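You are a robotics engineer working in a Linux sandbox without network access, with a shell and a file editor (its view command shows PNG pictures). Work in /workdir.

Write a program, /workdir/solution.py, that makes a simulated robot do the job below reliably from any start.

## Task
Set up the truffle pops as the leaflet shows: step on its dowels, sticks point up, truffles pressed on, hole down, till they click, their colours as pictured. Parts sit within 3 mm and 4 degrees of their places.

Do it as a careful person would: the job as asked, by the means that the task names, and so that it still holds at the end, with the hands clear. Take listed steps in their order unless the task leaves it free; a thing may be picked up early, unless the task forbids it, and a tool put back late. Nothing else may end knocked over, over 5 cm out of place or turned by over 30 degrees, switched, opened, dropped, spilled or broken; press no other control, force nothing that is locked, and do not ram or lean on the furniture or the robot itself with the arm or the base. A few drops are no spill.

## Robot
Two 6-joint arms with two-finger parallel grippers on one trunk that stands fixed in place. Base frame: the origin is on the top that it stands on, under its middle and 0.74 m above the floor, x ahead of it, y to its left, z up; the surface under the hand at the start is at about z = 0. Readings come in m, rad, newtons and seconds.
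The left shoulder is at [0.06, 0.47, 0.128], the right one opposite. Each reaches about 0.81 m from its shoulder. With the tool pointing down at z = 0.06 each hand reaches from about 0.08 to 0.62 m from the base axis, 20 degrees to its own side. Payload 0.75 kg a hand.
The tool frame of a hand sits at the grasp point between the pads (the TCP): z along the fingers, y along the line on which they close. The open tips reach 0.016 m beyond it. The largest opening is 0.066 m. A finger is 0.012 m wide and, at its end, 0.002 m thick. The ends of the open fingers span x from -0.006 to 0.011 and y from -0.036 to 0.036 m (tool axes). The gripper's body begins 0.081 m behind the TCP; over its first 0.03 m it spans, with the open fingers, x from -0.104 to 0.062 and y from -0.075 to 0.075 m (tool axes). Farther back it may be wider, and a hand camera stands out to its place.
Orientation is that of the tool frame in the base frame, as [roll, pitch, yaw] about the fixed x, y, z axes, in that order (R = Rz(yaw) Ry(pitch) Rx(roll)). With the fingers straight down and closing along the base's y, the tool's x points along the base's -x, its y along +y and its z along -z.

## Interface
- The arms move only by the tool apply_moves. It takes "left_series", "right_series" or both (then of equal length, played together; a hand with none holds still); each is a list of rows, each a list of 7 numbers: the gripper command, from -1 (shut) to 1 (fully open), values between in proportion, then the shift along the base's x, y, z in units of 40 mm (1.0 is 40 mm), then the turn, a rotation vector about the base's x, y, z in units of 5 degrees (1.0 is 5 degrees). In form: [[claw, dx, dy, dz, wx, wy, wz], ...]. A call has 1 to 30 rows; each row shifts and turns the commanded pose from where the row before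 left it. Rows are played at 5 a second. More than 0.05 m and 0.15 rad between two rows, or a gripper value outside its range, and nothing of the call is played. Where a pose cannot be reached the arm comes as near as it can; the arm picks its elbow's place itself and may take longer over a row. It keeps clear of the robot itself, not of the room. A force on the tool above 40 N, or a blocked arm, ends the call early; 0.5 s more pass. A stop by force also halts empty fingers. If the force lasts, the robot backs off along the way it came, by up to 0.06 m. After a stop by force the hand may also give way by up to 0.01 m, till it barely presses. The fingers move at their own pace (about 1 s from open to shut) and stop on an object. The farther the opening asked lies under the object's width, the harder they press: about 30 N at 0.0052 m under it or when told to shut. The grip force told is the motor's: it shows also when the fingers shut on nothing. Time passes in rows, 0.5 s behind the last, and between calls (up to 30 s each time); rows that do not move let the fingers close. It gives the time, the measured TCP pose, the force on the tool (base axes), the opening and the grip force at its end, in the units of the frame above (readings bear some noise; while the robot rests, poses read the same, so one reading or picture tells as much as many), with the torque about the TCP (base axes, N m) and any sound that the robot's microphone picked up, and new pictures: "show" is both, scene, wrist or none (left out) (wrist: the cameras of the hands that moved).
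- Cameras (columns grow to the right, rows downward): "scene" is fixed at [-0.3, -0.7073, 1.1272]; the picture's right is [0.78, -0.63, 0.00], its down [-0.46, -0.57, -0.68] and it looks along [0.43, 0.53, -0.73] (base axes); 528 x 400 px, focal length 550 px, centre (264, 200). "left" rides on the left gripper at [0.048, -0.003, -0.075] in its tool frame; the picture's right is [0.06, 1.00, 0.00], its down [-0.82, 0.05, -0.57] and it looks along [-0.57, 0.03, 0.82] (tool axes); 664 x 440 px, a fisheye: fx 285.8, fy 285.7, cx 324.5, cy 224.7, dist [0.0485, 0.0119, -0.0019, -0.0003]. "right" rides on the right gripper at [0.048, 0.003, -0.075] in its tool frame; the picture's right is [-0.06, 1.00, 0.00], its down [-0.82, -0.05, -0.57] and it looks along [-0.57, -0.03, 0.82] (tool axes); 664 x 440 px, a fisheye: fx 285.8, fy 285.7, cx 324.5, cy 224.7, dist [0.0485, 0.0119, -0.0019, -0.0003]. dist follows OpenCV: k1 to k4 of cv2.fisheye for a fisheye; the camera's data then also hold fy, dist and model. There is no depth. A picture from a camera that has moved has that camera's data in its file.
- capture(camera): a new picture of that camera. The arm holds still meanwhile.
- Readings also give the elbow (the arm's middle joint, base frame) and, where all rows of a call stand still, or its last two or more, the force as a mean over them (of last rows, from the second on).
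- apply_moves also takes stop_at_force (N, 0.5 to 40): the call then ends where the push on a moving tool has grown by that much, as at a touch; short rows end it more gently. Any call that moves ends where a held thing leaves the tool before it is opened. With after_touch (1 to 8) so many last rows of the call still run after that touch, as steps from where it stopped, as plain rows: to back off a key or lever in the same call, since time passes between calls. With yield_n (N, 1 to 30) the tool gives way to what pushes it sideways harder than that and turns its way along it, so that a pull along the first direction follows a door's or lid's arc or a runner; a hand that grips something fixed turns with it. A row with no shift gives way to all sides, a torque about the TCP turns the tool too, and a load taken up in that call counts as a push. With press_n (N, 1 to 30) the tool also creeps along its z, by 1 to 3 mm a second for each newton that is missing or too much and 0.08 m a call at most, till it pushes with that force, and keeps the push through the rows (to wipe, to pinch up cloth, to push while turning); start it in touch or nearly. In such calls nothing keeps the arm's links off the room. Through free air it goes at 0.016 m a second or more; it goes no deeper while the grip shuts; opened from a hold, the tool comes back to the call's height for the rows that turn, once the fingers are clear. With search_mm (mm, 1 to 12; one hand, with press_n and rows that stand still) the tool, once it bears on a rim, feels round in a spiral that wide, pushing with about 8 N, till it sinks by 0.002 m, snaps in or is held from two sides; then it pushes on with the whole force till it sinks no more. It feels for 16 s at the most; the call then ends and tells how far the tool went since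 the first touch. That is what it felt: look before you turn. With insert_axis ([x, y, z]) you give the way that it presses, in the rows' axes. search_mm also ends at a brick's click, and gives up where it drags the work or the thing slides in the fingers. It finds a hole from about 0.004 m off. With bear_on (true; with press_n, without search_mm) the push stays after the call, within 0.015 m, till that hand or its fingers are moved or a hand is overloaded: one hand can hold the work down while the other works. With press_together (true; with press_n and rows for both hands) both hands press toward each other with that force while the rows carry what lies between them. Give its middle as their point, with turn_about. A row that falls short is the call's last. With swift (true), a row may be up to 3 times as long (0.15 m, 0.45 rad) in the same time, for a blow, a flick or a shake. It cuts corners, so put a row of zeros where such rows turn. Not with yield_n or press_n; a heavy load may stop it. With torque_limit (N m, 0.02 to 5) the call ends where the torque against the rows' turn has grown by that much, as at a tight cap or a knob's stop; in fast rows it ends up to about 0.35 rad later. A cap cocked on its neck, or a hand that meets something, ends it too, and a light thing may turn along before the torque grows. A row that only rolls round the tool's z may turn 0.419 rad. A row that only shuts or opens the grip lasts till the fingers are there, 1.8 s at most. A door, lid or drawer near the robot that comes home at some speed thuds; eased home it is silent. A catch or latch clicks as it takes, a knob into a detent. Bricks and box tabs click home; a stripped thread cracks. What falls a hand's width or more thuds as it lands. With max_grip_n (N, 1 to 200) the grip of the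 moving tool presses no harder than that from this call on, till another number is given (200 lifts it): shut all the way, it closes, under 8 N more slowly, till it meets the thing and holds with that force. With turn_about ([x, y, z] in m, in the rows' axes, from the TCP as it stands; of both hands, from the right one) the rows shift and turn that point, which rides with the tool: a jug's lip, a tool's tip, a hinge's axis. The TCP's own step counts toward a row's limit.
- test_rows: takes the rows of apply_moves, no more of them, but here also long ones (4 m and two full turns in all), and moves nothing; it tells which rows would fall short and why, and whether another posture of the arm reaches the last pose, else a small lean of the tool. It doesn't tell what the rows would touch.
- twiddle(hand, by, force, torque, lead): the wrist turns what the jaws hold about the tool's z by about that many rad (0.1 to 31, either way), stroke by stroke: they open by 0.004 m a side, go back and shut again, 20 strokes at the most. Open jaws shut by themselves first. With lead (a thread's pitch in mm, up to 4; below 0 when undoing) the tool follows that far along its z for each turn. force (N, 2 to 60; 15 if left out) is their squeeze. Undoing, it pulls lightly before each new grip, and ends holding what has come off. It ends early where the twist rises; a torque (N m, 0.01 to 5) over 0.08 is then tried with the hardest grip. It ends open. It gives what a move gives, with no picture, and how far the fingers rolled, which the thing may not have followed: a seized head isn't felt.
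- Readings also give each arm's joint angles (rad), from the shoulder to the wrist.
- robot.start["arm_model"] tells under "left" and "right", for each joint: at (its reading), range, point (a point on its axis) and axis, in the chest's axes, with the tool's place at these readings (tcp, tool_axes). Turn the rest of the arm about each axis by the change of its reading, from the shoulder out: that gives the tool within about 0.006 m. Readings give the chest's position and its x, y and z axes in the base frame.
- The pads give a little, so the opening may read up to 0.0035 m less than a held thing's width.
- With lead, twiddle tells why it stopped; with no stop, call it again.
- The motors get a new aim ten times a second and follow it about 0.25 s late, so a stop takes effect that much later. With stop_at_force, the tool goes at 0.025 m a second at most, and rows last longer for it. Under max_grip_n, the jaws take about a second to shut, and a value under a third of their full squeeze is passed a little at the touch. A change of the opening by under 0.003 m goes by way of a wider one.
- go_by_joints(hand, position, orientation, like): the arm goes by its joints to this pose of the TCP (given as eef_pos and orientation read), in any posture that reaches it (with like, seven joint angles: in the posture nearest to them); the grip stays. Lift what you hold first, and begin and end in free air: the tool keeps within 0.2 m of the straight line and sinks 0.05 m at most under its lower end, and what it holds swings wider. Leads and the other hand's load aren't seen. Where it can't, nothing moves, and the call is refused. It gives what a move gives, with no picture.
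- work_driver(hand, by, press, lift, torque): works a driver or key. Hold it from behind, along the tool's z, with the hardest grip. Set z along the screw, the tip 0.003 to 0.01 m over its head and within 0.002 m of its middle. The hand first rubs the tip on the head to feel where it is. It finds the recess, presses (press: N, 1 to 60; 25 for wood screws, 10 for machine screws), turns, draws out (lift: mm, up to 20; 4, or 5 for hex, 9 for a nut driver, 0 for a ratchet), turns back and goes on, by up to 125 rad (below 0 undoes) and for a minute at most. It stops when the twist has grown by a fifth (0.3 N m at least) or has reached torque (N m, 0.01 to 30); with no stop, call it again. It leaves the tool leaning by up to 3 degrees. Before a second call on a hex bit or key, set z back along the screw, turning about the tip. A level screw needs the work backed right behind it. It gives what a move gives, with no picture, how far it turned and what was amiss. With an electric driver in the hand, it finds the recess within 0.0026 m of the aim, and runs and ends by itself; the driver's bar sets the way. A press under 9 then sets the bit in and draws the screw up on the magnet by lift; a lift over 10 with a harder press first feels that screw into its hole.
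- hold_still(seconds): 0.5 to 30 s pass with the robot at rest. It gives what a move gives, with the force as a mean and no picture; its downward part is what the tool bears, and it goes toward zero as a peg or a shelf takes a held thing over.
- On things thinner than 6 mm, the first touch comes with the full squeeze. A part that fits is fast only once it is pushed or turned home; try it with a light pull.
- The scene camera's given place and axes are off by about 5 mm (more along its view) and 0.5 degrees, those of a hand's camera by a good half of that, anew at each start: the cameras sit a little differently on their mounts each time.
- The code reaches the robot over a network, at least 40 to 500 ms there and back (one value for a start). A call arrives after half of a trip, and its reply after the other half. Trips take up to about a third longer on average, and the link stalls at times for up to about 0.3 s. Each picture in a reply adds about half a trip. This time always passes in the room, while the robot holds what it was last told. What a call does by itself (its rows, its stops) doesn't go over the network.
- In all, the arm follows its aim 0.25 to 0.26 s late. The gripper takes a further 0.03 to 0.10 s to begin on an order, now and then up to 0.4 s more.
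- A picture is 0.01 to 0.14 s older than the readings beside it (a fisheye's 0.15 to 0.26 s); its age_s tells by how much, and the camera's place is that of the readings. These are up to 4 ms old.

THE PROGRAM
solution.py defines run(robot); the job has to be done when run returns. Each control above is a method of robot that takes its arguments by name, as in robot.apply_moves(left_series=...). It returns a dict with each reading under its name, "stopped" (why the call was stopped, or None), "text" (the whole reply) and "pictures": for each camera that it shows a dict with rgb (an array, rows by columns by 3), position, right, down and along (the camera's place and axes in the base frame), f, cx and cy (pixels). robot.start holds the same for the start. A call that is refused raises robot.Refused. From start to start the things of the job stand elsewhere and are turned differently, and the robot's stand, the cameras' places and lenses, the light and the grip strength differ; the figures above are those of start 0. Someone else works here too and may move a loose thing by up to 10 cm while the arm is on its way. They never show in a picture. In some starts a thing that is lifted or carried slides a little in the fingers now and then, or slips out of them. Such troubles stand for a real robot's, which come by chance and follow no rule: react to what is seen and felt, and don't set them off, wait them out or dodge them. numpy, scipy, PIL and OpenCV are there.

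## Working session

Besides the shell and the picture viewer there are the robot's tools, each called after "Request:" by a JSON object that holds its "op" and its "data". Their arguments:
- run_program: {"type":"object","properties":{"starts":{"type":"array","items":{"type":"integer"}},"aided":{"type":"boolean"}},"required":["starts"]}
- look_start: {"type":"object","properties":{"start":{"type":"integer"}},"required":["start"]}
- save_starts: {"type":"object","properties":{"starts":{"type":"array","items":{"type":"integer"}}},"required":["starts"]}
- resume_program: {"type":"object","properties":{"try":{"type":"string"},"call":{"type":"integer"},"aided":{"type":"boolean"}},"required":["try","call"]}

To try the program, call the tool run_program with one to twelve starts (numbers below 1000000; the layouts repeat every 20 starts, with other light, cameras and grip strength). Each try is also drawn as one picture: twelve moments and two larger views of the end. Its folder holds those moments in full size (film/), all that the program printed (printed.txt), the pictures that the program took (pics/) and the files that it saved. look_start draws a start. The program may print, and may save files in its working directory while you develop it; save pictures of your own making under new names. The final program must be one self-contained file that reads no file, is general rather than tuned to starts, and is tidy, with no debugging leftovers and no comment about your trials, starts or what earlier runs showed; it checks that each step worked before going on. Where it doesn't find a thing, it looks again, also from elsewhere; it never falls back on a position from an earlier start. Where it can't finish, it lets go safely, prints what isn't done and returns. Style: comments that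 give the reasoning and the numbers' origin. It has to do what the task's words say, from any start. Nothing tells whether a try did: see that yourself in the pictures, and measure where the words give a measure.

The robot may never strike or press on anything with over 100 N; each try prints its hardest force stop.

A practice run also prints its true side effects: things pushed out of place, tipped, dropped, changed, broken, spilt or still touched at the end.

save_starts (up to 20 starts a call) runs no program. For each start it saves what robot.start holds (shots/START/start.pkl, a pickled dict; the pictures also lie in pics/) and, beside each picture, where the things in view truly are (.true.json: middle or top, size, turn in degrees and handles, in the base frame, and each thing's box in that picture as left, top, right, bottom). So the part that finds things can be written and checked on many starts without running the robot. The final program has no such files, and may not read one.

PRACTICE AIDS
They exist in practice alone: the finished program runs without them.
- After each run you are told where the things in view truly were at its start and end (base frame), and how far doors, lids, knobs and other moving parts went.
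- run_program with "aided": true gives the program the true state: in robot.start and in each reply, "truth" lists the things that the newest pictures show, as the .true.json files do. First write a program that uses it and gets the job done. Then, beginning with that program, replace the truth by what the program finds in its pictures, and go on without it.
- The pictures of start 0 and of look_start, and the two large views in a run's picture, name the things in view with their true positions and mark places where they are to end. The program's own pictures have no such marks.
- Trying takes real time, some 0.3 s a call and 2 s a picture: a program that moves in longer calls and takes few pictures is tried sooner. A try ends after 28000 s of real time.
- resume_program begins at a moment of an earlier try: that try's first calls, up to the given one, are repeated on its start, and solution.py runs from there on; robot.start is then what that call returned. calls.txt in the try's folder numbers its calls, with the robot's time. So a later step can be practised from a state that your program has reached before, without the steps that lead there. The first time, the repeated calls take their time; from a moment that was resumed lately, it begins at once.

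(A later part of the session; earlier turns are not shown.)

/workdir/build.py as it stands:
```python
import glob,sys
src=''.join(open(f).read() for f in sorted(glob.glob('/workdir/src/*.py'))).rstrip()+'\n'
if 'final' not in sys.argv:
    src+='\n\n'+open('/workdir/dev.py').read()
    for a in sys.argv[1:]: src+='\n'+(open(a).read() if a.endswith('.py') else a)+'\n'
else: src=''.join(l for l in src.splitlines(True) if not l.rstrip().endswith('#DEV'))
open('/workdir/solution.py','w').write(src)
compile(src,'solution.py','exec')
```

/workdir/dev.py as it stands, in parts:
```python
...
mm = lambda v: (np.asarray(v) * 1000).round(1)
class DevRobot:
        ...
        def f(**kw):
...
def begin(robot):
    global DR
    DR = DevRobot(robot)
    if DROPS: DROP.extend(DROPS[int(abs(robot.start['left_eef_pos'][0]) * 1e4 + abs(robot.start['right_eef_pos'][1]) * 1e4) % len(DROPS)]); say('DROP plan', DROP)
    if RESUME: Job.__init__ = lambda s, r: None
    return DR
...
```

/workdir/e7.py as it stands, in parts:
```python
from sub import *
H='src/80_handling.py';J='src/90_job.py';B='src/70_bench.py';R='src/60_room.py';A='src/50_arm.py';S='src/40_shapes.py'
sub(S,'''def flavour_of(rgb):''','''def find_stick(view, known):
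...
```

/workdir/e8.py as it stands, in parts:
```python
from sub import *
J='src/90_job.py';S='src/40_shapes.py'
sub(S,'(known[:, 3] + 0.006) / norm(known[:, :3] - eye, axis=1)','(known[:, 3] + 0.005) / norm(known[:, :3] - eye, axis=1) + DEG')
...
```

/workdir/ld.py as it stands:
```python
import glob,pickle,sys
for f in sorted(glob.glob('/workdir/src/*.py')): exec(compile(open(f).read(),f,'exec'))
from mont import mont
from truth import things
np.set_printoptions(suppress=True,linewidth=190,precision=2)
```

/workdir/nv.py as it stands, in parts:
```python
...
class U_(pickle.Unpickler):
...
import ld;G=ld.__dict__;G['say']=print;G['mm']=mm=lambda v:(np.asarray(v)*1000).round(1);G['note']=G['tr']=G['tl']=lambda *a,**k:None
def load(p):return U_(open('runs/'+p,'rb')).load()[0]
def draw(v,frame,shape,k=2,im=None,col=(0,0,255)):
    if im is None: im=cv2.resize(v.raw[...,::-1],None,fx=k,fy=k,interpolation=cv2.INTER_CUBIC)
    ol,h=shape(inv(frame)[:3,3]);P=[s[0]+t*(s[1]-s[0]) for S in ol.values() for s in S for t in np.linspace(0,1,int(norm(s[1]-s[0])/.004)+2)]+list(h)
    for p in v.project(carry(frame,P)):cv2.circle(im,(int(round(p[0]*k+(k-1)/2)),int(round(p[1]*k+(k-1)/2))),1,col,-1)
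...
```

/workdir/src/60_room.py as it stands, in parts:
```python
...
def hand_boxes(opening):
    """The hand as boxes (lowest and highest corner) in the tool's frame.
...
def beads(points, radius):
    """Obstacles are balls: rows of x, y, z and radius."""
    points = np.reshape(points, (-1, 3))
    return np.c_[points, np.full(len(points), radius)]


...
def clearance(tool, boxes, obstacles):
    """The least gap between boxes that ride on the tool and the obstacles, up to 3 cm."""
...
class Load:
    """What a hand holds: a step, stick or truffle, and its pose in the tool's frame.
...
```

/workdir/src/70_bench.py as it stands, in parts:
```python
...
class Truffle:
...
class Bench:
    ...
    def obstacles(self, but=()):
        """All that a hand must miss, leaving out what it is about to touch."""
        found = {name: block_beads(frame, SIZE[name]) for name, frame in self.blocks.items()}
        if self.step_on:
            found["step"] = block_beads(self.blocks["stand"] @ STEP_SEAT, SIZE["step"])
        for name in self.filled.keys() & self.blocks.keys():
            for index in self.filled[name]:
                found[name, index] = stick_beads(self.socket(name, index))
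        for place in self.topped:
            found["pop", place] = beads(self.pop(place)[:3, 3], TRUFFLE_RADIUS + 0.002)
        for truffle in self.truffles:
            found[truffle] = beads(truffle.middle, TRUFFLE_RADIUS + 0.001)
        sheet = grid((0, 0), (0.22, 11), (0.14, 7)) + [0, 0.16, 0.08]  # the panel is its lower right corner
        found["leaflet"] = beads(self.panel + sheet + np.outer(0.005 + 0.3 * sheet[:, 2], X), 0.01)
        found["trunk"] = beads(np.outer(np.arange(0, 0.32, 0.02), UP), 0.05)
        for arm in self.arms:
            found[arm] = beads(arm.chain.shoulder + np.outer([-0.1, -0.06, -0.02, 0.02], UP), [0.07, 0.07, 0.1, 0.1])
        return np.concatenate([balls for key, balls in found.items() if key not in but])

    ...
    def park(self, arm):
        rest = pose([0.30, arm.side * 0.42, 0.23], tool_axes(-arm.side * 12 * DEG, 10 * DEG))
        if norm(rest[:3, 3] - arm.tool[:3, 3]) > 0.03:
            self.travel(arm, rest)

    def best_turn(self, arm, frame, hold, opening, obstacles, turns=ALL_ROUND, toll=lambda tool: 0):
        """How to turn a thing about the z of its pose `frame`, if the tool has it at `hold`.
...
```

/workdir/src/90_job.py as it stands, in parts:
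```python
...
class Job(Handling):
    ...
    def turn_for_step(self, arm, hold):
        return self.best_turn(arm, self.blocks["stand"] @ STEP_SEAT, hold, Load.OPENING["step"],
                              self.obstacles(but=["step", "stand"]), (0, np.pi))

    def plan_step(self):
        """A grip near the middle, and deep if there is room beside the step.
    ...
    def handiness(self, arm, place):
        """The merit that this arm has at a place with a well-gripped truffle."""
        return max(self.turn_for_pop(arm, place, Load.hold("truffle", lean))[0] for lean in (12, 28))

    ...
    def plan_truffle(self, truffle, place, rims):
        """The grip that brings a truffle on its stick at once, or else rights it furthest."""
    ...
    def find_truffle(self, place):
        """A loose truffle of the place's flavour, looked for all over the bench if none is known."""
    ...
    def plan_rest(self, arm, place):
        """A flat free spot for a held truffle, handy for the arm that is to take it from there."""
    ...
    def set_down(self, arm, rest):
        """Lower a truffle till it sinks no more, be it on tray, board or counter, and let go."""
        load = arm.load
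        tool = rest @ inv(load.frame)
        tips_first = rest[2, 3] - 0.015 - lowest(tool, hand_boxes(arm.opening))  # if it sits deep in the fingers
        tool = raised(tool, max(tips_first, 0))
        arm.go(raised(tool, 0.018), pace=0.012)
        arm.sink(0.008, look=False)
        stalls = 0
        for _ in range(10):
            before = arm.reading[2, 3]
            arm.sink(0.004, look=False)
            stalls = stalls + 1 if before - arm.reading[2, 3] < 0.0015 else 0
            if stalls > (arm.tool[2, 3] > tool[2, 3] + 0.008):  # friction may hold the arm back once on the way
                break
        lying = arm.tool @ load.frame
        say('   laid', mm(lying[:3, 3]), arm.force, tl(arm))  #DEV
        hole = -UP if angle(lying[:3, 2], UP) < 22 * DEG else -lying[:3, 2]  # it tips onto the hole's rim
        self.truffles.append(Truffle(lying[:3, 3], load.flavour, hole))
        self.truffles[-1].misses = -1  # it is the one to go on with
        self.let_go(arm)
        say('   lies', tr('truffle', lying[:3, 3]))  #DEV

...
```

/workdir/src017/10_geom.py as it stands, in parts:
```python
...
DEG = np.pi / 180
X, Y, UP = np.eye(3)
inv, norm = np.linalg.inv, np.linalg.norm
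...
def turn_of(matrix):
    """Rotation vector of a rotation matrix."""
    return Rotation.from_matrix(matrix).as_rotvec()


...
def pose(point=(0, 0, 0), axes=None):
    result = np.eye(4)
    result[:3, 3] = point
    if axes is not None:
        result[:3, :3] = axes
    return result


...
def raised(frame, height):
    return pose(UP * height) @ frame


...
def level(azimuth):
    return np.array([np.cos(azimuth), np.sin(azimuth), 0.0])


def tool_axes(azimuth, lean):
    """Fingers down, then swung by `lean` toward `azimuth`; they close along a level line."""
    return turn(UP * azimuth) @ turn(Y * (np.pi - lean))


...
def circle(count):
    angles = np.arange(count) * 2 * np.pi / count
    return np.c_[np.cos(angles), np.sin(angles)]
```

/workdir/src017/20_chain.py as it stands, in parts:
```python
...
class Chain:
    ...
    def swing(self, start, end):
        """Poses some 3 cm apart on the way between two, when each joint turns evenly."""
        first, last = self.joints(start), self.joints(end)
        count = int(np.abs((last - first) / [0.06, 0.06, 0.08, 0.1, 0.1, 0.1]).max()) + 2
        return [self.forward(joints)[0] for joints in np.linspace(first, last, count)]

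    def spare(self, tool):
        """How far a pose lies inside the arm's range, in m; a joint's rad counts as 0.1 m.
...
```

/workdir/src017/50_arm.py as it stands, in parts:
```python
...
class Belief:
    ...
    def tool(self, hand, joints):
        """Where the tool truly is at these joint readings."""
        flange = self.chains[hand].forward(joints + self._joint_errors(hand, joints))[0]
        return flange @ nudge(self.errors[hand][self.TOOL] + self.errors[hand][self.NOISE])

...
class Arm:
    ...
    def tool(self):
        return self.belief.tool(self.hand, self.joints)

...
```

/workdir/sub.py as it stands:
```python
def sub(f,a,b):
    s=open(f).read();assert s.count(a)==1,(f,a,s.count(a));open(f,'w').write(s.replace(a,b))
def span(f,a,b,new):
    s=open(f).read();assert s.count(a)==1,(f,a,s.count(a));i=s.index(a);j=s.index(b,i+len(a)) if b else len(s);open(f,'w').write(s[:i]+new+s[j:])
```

```bash
cd /workdir && cat > e.py <<'E'
from sub import *
J='src/90_job.py'
sub(J,'''            if stalls > (arm.tool[2, 3] > tool[2, 3] + 0.008):  # friction may hold the arm back once on the way
''','''            if stalls >= (1 if arm.tool[2, 3] < tool[2, 3] + 0.008 else 2):  # higher up, one may be mere friction
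''')
sub('nv.py',"def load(p):return U_(open('runs/'+p,'rb')).load()[0]","""def load(p):
    j=U_(open('runs/'+p,'rb')).load()[0]
    if not hasattr(j,'idle'): j.idle=0;j.dice=np.random.default_rng(0);j.flat=j.flat*.03
    return j""")
E
python3 e.py; cat > a17.py <<'E'
from nv import *
import time
j=load('017_start25/ck/317.pkl');arm=j.arms[1]
print([j.handiness(a,6) for a in j.arms])
t=time.time();r=j.plan_rest(arm,6);print(r,time.time()-t)
arm.load=None;T=Truffle(r[:3,3],'almond');j.truffles.append(T)
t=time.time();a,w=j.plan_truffle(T,6,np.zeros((0,3)));print(a.hand,w,time.time()-t)
j=load('017_start25/ck/306.pkl');T=j.find_truffle(6);a,w=j.plan_truffle(T,6,np.zeros((0,3)));print(a.hand,w)
j=load('017_start30/ck/30.pkl');print(j.turn_for_step(j.arms[0],j.arms[0].load.frame))
G['say']=lambda *a:None
for run in sorted(glob.glob('runs/017_*')):
    ck=sorted(int(f.split('/')[-1][:-4]) for f in glob.glob(run+'/ck/*'))
    for c in ck:
        j=load(f'{run[5:]}/ck/{c}.pkl')
        if j.flavours and 'step' in j.blocks:break
    arm,spin,hold=j.plan_step();print(run,arm.hand,hold[0,2].round(2),mm(hold[:3,3]),[round(1e3*max(j.best_turn(a,pose(t.middle),Load.hold('truffle',l),.045,j.obstacles(but=[t]))[0] for a in j.arms for l in (5,20))) for t in j.truffles])
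E
python3 a17.py
```

```text
[np.float64(0.006902827326237938), -inf]
   merit 81.0
[[ 0.24 -0.97 -0.09  0.29]
 [ 0.91  0.26 -0.33  0.12]
 [ 0.34  0.    0.94  0.03]
 [ 0.    0.    0.    1.  ]] 2.7158427238464355
   merit 21.4
left [[-0.47  0.87  0.17 -0.  ]
 [ 0.81  0.5  -0.3   0.  ]
 [-0.34  0.   -0.94  0.  ]
 [ 0.    0.    0.    1.  ]] 0.5850412845611572
   merit -36.7
right [[-0.85 -0.5   0.18 -0.  ]
 [-0.49  0.87  0.1  -0.  ]
 [-0.21  0.   -0.98  0.  ]
 [ 0.    0.    0.    1.  ]]
(np.float64(0.010838304199184438), array([[-1., -0.,  0.,  0.],
       [ 0., -1.,  0.,  0.],
       [ 0.,  0.,  1.,  0.],
       [ 0.,  0.,  0.,  1.]]))
runs/017_start20 left -0.0 [-0.  0. -6.] [15, 15, 14, 10, 15, 15, 15, 15]
runs/017_start21 left -0.17 [-1.   0.  -5.9] [15, 15, 10, 15, 15, 15, 15, 13]Traceback (most recent call last):
  File "/workdir/a17.py", line 16, in <module>
    arm,spin,hold=j.plan_step();print(run,arm.hand,hold[0,2].round(2),mm(hold[:3,3]),[round(1e3*max(j.best_turn(a,pose(t.middle),Load.hold('truffle',l),.045,j.obstacles(but=[t]))[0] for a in j.arms for l in (5,20))) for t in j.truffles])
                                                                                      ~~~~~^^^^^^^^^^^^^^^^^^^^^^^^^^^^^^^^^^^^^^^^^^^^^^^^^^^^^^^^^^^^^^^^^^^^^^^^^^^^^^^^^^^^^^^^^^^^^^^^^^^^^^^^^^^^^^^^^^^^^^^^^^^^
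OverflowError: cannot convert float infinity to integer
```

```bash
cd /workdir && grep -n -B8 -A12 "robot's body" runs/017_start22/log.txt | grep -v " fit " | cut -c1-260 | head -50; cat > a17.py <<'E'
from nv import *
G['say']=lambda *a:None
seen=set()
for run in (sorted(glob.glob('runs/017_*'))+sorted(glob.glob('runs/015_*'))):
    L=int(run.split('start')[1])%20
    if L in seen: continue
    seen.add(L)
    ck=sorted(int(f.split('/')[-1][:-4]) for f in glob.glob(run+'/ck/*'))
    for c in ck:
        j=load(f'{run[5:]}/ck/{c}.pkl')
        if j.flavours and 'step' in j.blocks:break
    arm,spin,hold=j.plan_step();M=[max(j.best_turn(a,pose(t.middle),Load.hold('truffle',l),.045,j.obstacles(but=[t]))[0] for a in j.arms for l in (5,20)) for t in j.truffles]
    print(run,arm.hand,hold[0,2].round(2),mm(hold[:3,3]),mm(M).round(),mm(j.truffles[np.argmin(M)].middle))
E
python3 a17.py
```

```text
755-[586 1571]    over [ 7.1  3.3 -0.7] [-0.9  0.9 -0.1] [-3.2 -8.   2.3] TRUE d[-2.3  0.9 -0. ] z0.12 yaw-117.0 tilt4
757-[589 1576]    POP 5 None
758-[592 1586]      ball [ 198.5 -434.3   16.7] 0.205 1.0 dark 0.88 tilt 0 TRUE d[ 2.5 -0.7 -1.7] z0.015 yaw172.0 tilt127
759-[592 1586]    merit 16.1
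760-[592 1586] TRUFFLE right raspberry -> 4 lean 20
761-[594 1595]      ball [ 199.1 -436.9   19.2] 0.14 1.0 dark 0.66 tilt 132 TRUE d[ 1.9  1.9 -4.2] z0.015 yaw172.0 tilt127
762:[595 1596]    >> right hand out of reach, approached as far as the arm can: row 2 (row 2: the arm would meet the robot's body; short by 0.005 m and 0.0 rad)
763-[595 1596] SETBACK the right arm fell short
770-[604 1623]      ball [ 198.6 -435.2   17. ] 0.19 1.0 dark 0.72 tilt 132 TRUE d[ 2.4  0.2 -2. ] z0.015 yaw172.0 tilt127
771-[604 1623]    merit -38.6
772-[604 1623] TRUFFLE right raspberry -> 4 lean -25
773-[606 1628]      ball [ 198.  -434.7   17.4] 0.154 1.0 dark 0.77 tilt 132 TRUE d[ 3.  -0.3 -2.4] z0.015 yaw172.0 tilt127
774-[607 1630]      ball [ 197.8 -435.3   17. ] 0.104 1.0 dark 0.72 tilt 132 TRUE d[ 3.2  0.3 -2. ] z0.015 yaw172.0 tilt127
runs/017_start20 left -0.0 [-0.  0. -6.] [15. 16. 14. 10. 15. 15. 15. 15.] [ 225.8 -341.    27. ]
runs/017_start21 left -0.17 [-1.   0.  -5.9] [15. 15. 10. 16. 15. 15. 15. 13.] [ 227.8 -346.9   27. ]
runs/017_start22 left -0.0 [-0.  0. -6.] [ 14.  15. -inf  15.  15.  14. -11.  15.] [ 201.3 -421.2   27. ]
runs/017_start25 left -0.34 [-2.1  0.  -5.6] [15. 15. 15. 15. 15. 15. 15. 15.] [ 495.3 -245.1   27. ]
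runs/017_start28 left -0.17 [-1.   0.  -5.9] [15.  5. 15. 15. 15. 14. 15. 14.] [328.4 111.4  27. ]
runs/017_start30 left -0.34 [-2.1  0.  -5.6] [15. 15. 14. 15. 15. 15. 15. 15.] [ 504.2 -130.5   27. ]
runs/017_start33 left -0.34 [-2.1  0.  -5.6] [15. 15. 15. 15. 14. 15. 16. 15.] [ 494.5 -174.4   27. ]
runs/017_start34 right -0.34 [-2.1  0.  -5.6] [-inf  15.  15.  15.  15.  15.] [485.4 -14.5  27. ]
runs/017_start35 left -0.17 [-1.   0.  -5.9] [15. 15. 13. 16. 15. 14. 15. 14.] [ 241.3 -297.2   27. ]
runs/017_start37 left -0.0 [-0.  0. -6.] [15. 15. 15. 14. 15. 15. 15. 15.] [423.  -30.8  27. ]
runs/017_start38 right -0.34 [-2.1  0.  -5.6] [15. 15. 13. 15. 15. 15. 15. 15.] [ 218.7 -283.7   27. ]
runs/017_start39 right -0.17 [-24.7   0.   -1.7] [14. 15. 14. 14.  7. 15. 14. 14.] [ 501.4 -127.6   27. ]
runs/015_start23 left -0.0 [-0.  0. -6.] [15. 15. 15. 16. 16. 14. 15. 15.] [ 211.6 -266.8   27. ]
runs/015_start24 left -0.34 [-2.1  0.  -5.6] [15. 13.  7. 15.  9. 15. 14. 15.] [ 206.3 -363.9   27. ]
runs/015_start26 right -0.17 [-1.   0.  -5.9] [12. 15. 10. 15. 14. 15. 15. 15.] [ 223.1 -332.8   27. ]
runs/015_start27 right -0.17 [-1.   0.  -5.9] [ 7. 14. 15. 12. 15. 15. 15.  6.] [ 225.3 -427.6   27. ]
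runs/015_start29 left -0.0 [0. 0. 0.] [15. 15. 15. 15. 15.  2. 15. 15.] [463.3  -9.7  27. ]
runs/015_start31 left -0.17 [-1.   0.  -5.9] [-18.  11.  15.  16.  16.  12.  15.  15.] [493.5  25.7  27. ]
runs/015_start32 right -0.17 [-1.   0.  -5.9] [15. 15. 15. 15. 15. 16.  9. 15.] [466.   80.9  27. ]
runs/015_start36 left -0.17 [-12.9   0.   -3.8] [15. 15. 15. 15. 15. 15. 15. 15.] [ 265.9 -311.7   27. ]
```

```bash
cd /workdir && cat > x_body.py <<'E'
def run(robot):
    robot=begin(robot);job=Job(robot);rng=np.random.default_rng(1);out=[]
    for arm in job.arms: job.park(arm)
    arm=job.arms[1];n=0
    while n<420:
        r=rng.uniform(.10,.22);a=rng.uniform(-20,100)*DEG;lean=rng.choice([-36,-25,-10,5,12,20,28,38,46]);az=rng.uniform(0,7)
        tool=pose(np.r_[arm.chain.shoulder[:2],rng.choice([.018,.03,.08])]+r*level(a),tool_axes(az,lean*DEG))
        if min(arm.chain.spare(tool),arm.chain.spare(raised(tool,.06)))<=0: continue
        g=clearance(tool,hand_boxes(.066),beads(arm.chain.shoulder + np.outer([-0.1, -0.06, -0.02, 0.02], UP), .1))
        if g>.02 or g<-.05: continue
        n+=1
        path=[arm.reading]+arm.chain.swing(arm.reading,raised(tool,.08))[4::5]+[raised(tool,.08),tool]
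        rows=[[1,*((b[:3,3]-a[:3,3])/.04).tolist(),*(turn_of(b[:3,:3]@a[:3,:3].T)/(5*DEG)).tolist()] for a,b in zip(path,path[1:])]
        try: t=robot.r.test_rows(right_series=rows)['text']
        except Exception as e: t='EXC '+str(e)
        out.append((tool,len(rows),t))
    pickle.dump((out,arm.chain.shoulder),open('body.pkl','wb'))
E
python3 build.py x_body.py
```

```text
(no output)
```

Request:
{"op": "run_program", "data": {"starts": [22], "aided": true}}

```text
start 22: the program ran to its end; ended at 109 s after 422 calls; force stops 0; side effects: none; picture: runs/018_start22/film.png
truly, at the start (base frame, m): pop stand middle [0.165, 0.086, 0.034], turned 101.0 degrees; upper step middle [0.384, 0.056, 0.029], turned -90.0 degrees; pop stick middle [0.304, 0.359, 0.07], turned -90.0 degrees; pop stick middle [0.304, 0.317, 0.07], turned -90.0 degrees; pop stick middle [0.304, 0.275, 0.07], turned -90.0 degrees; pop stick middle [0.304, 0.233, 0.07], turned -90.0 degrees; pop stick middle [0.354, 0.359, 0.07], turned -90.0 degrees; pop stick middle [0.354, 0.317, 0.07], turned -90.0 degrees; pop stick middle [0.354, 0.275, 0.07], turned -90.0 degrees; pop stick middle [0.354, 0.233, 0.07], turned -90.0 degrees; raspberry truffle middle [0.318, 0.129, 0.029], turned -83.0 degrees; cocoa truffle middle [0.471, -0.196, 0.029], turned -165.0 degrees; almond truffle middle [0.196, -0.219, 0.029], turned 51.0 degrees; raspberry truffle middle [0.297, -0.312, 0.033], turned -71.0 degrees; almond truffle middle [0.455, -0.289, 0.029], turned 159.0 degrees; raspberry truffle middle [0.201, -0.435, 0.015], turned 172.0 degrees
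truly, at the end (base frame, m): pop stand middle [0.165, 0.086, 0.034], turned 101.0 degrees; upper step middle [0.384, 0.056, 0.029], turned -90.0 degrees; pop stick middle [0.304, 0.359, 0.07], turned -90.0 degrees; pop stick middle [0.304, 0.317, 0.07], turned -90.0 degrees; pop stick middle [0.304, 0.275, 0.07], turned -90.0 degrees; pop stick middle [0.304, 0.233, 0.07], turned -90.0 degrees; pop stick middle [0.354, 0.359, 0.07], turned -90.0 degrees; pop stick middle [0.354, 0.317, 0.07], turned -90.0 degrees; pop stick middle [0.354, 0.275, 0.07], turned -90.0 degrees; pop stick middle [0.354, 0.233, 0.07], turned -90.0 degrees; raspberry truffle middle [0.318, 0.129, 0.029], turned -83.0 degrees; cocoa truffle middle [0.471, -0.196, 0.029], turned -165.0 degrees; almond truffle middle [0.196, -0.219, 0.029], turned 51.0 degrees; raspberry truffle middle [0.297, -0.312, 0.033], turned -71.0 degrees; almond truffle middle [0.455, -0.289, 0.029], turned 159.0 degrees; raspberry truffle middle [0.201, -0.435, 0.015], turned 172.0 degrees
```

```bash
cd /workdir && cat > a18.py <<'E'
from nv import *
import collections,re
out,sh=pickle.load(open('runs/018_start22/body.pkl','rb'))
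print(collections.Counter(re.sub(r'[\d.]+','#',t)[:200] for _,_,t in out).most_common(8))
bad=np.array(['body' in t for _,_,t in out]);print(bad.sum())
for op in (.066,):
  for zs in ([-.1,-.06,-.02,.02],[-.1,-.06],[-.02,.02],[.02],[-.02],[-.06],[-.1],[.06]):
    g=np.array([clearance(T,hand_boxes(op),beads(sh+np.outer(zs,UP),.12))+.12 for T,_,_ in out])
    print(zs,'bad',mm(np.percentile(g[bad],[0,50,90,100])),'good',mm(np.percentile(g[~bad],[0,10,50])))
E
python3 a18.py
```

```text
[('every row is in reach', 203), ("right hand would fall short: row # (row #: the arm would meet the robot's body; short by # m and # rad; no clear posture reaches the last pose from here)", 84), ("right hand would fall short: row # (row #: the arm would meet the robot's body; short by # m and # rad; no clear posture reaches the last pose from here; it does with the tool turned by [-#, #, #] rad", 34), ("right hand would fall short: row # (row #: the arm would meet the robot's body; short by # m and # rad; no clear posture reaches the last pose from here; it does with the tool turned by [-#, #, -#] ra", 22), ("right hand would fall short: row #, # (row #: the arm would meet the robot's body; short by # m and # rad; no clear posture reaches the last pose from here)", 18), ("right hand would fall short: row # (row #: the arm would meet the robot's body; short by # m and # rad; no clear posture reaches the last pose from here; it does with the tool turned by [-#, -#, #] ra", 15), ("right hand would fall short: row # (row #: the arm would meet the robot's body; short by # m and # rad; no clear posture reaches the last pose from here; it does with the tool turned by [#, #, -#] rad", 14), ("right hand would fall short: row # (row #: the arm would meet the robot's body; short by # m and # rad; no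 clear posture reaches the last pose from here; it does with the tool turned by [#, #, #] rad ", 9)]
217
[-0.1, -0.06, -0.02, 0.02] bad [ 50.1  83.4 102.  112.4] good [ 56.2  87.6 109.5]
[-0.1, -0.06] bad [ 53.   90.2 106.2 112.5] good [ 77.6 103.6 117.1]
[-0.02, 0.02] bad [ 50.1  86.2 106.2 124.5] good [ 56.2  87.6 109.6]
[0.02] bad [ 52.5  92.  112.6 133.5] good [ 56.2  87.8 112.8]
[-0.02] bad [ 50.1  87.  107.3 124.5] good [ 66.1  96.9 112.6]
[-0.06] bad [ 53.   90.6 107.  119.3] good [ 77.6 103.6 117.6]
[-0.1] bad [ 60.7  99.5 113.7 124.7] good [100.6 114.7 127.6]
[0.06] bad [ 31.2 104.8 125.5 150. ] good [ 60.1  88.5 116.4]
```

```bash
cd /workdir && cat > a18.py <<'E'
from nv import *
from scipy.optimize import minimize
out,sh=pickle.load(open('runs/018_start22/body.pkl','rb'))
bad=np.array(['body' in t for _,_,t in out]);T=np.array([o[0] for o in out]);Ti=inv(T)
def gaps(B,op):
    bx=hand_boxes(op);L=np.einsum('nij,kj->nki',Ti[:,:3,:3],B[:,:3])+Ti[:,None,:3,3]
    o=np.maximum(bx[:,0]-L[:,:,None],L[:,:,None]-bx[:,1])
    return (norm(np.maximum(o,0),axis=3)-B[:,3:]).min(axis=(1,2))
for op in (.066,.045):
  for name,f,x0 in (('2beads',lambda p:np.c_[sh+[[p[0],0,p[1]],[p[3],0,p[4]]],[p[2],p[5]]],[0,-.1,.11,0,0,.07]),('1bead',lambda p:np.c_[sh+[[p[0],p[3],p[1]]],[p[2]]],[0,-.1,.11,0.001])):
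    def loss(p):
        g=gaps(f(p),op)/.004;return np.logaddexp(0,np.where(bad,g,-g)).mean()
    r=minimize(loss,x0,method='Nelder-Mead',options=dict(maxiter=1500,initial_simplex=x0+np.r_[np.zeros((1,len(x0))),np.eye(len(x0))*.02]));g=gaps(f(r.x),op)
    print(op,name,mm(r.x),r.fun,'wrong',(bad&(g>0)).sum(),(~bad&(g<0)).sum(),mm(np.sort(g[bad])[-8:]),mm(np.sort(g[~bad])[:8]))
im=np.full((600,900,3),255,np.uint8)
for t,b in zip(T,bad):
    k=[.018,.03,.08].index(round(t[2,3],3));P=lambda p:(int(k*300+(p[0]-sh[0])*1200+30),int(400-(p[1]-sh[1])*1200))
    cv2.circle(im,P(t[:3,3]),3,(0,0,255) if b else (0,160,0),-1);cv2.line(im,P(t[:3,3]),P(t[:3,3]-.03*t[:3,2]),(0,0,255) if b else (0,160,0))
cv2.imwrite('v/m.png',im)
E
python3 a18.py
```

```text
0.066 2beads [  -0.3 -101.3  114.8  -10.6   31.3   47.9] 0.1992260014702255 wrong 20 18 [ 3.9  3.9  4.1  4.2  4.3  5.4  7.1 10.3] [-13.  -11.4  -7.4  -5.1  -4.2  -2.8  -2.7  -2.2]
0.066 1bead [   2.8 -100.6  111.4    3.2] 0.19748594777153874 wrong 18 17 [3.4 3.6 3.8 4.7 5.2 6.1 6.1 9.2] [-12.2 -12.1  -7.9  -4.9  -4.5  -3.   -2.7  -2.6]
0.045 2beads [  -1.2 -105.3  121.5  -10.6   25.3   52.2] 0.2422267733605349 wrong 21 21 [ 4.5  4.5  5.1  6.6  7.1  7.8  9.  12.1] [-16.2 -12.5  -8.1  -6.2  -6.1  -4.8  -4.7  -4.7]
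0.045 1bead [   2.1 -102.8  117.2    3.7] 0.2401818297492059 wrong 22 21 [ 5.7  5.7  5.9  6.1  6.7  8.2  8.8 11. ] [-15.9 -13.2  -8.7  -6.2  -5.2  -4.5  -4.2  -4.1]
```

```bash
cd /workdir && cat > e.py <<'E'
from sub import *
B='src/70_bench.py'
sub(B,'''        for arm in self.arms:
            found[arm] = beads(arm.chain.shoulder + np.outer([-0.1, -0.06, -0.02, 0.02], UP), [0.07, 0.07, 0.1, 0.1])
''','''        for arm in self.arms:  # the robot keeps its hands 12 cm from each arm's foot
            found[arm] = beads(arm.chain.shoulder + np.outer([-0.1, -0.02, 0.02], UP), [0.12, 0.07, 0.07])
''')
E
python3 e.py; python3 a17.py | grep -E "t22|t27|t24"; python3 build.py
```

```text
runs/017_start22 left -0.0 [-0.  0. -6.] [ 14.  15.  -5.  15.  15.  14. -11.  15.] [445.9  -1.7  27. ]
runs/015_start24 left -0.34 [-2.1  0.  -5.6] [15. 13.  7. 15.  9. 15. 14. 15.] [ 206.3 -363.9   27. ]
runs/015_start27 right -0.17 [-1.   0.  -5.9] [ 7. 14. 15. 12. 15. 15. 15.  8.] [ 318.4 -141.6   27. ]
```

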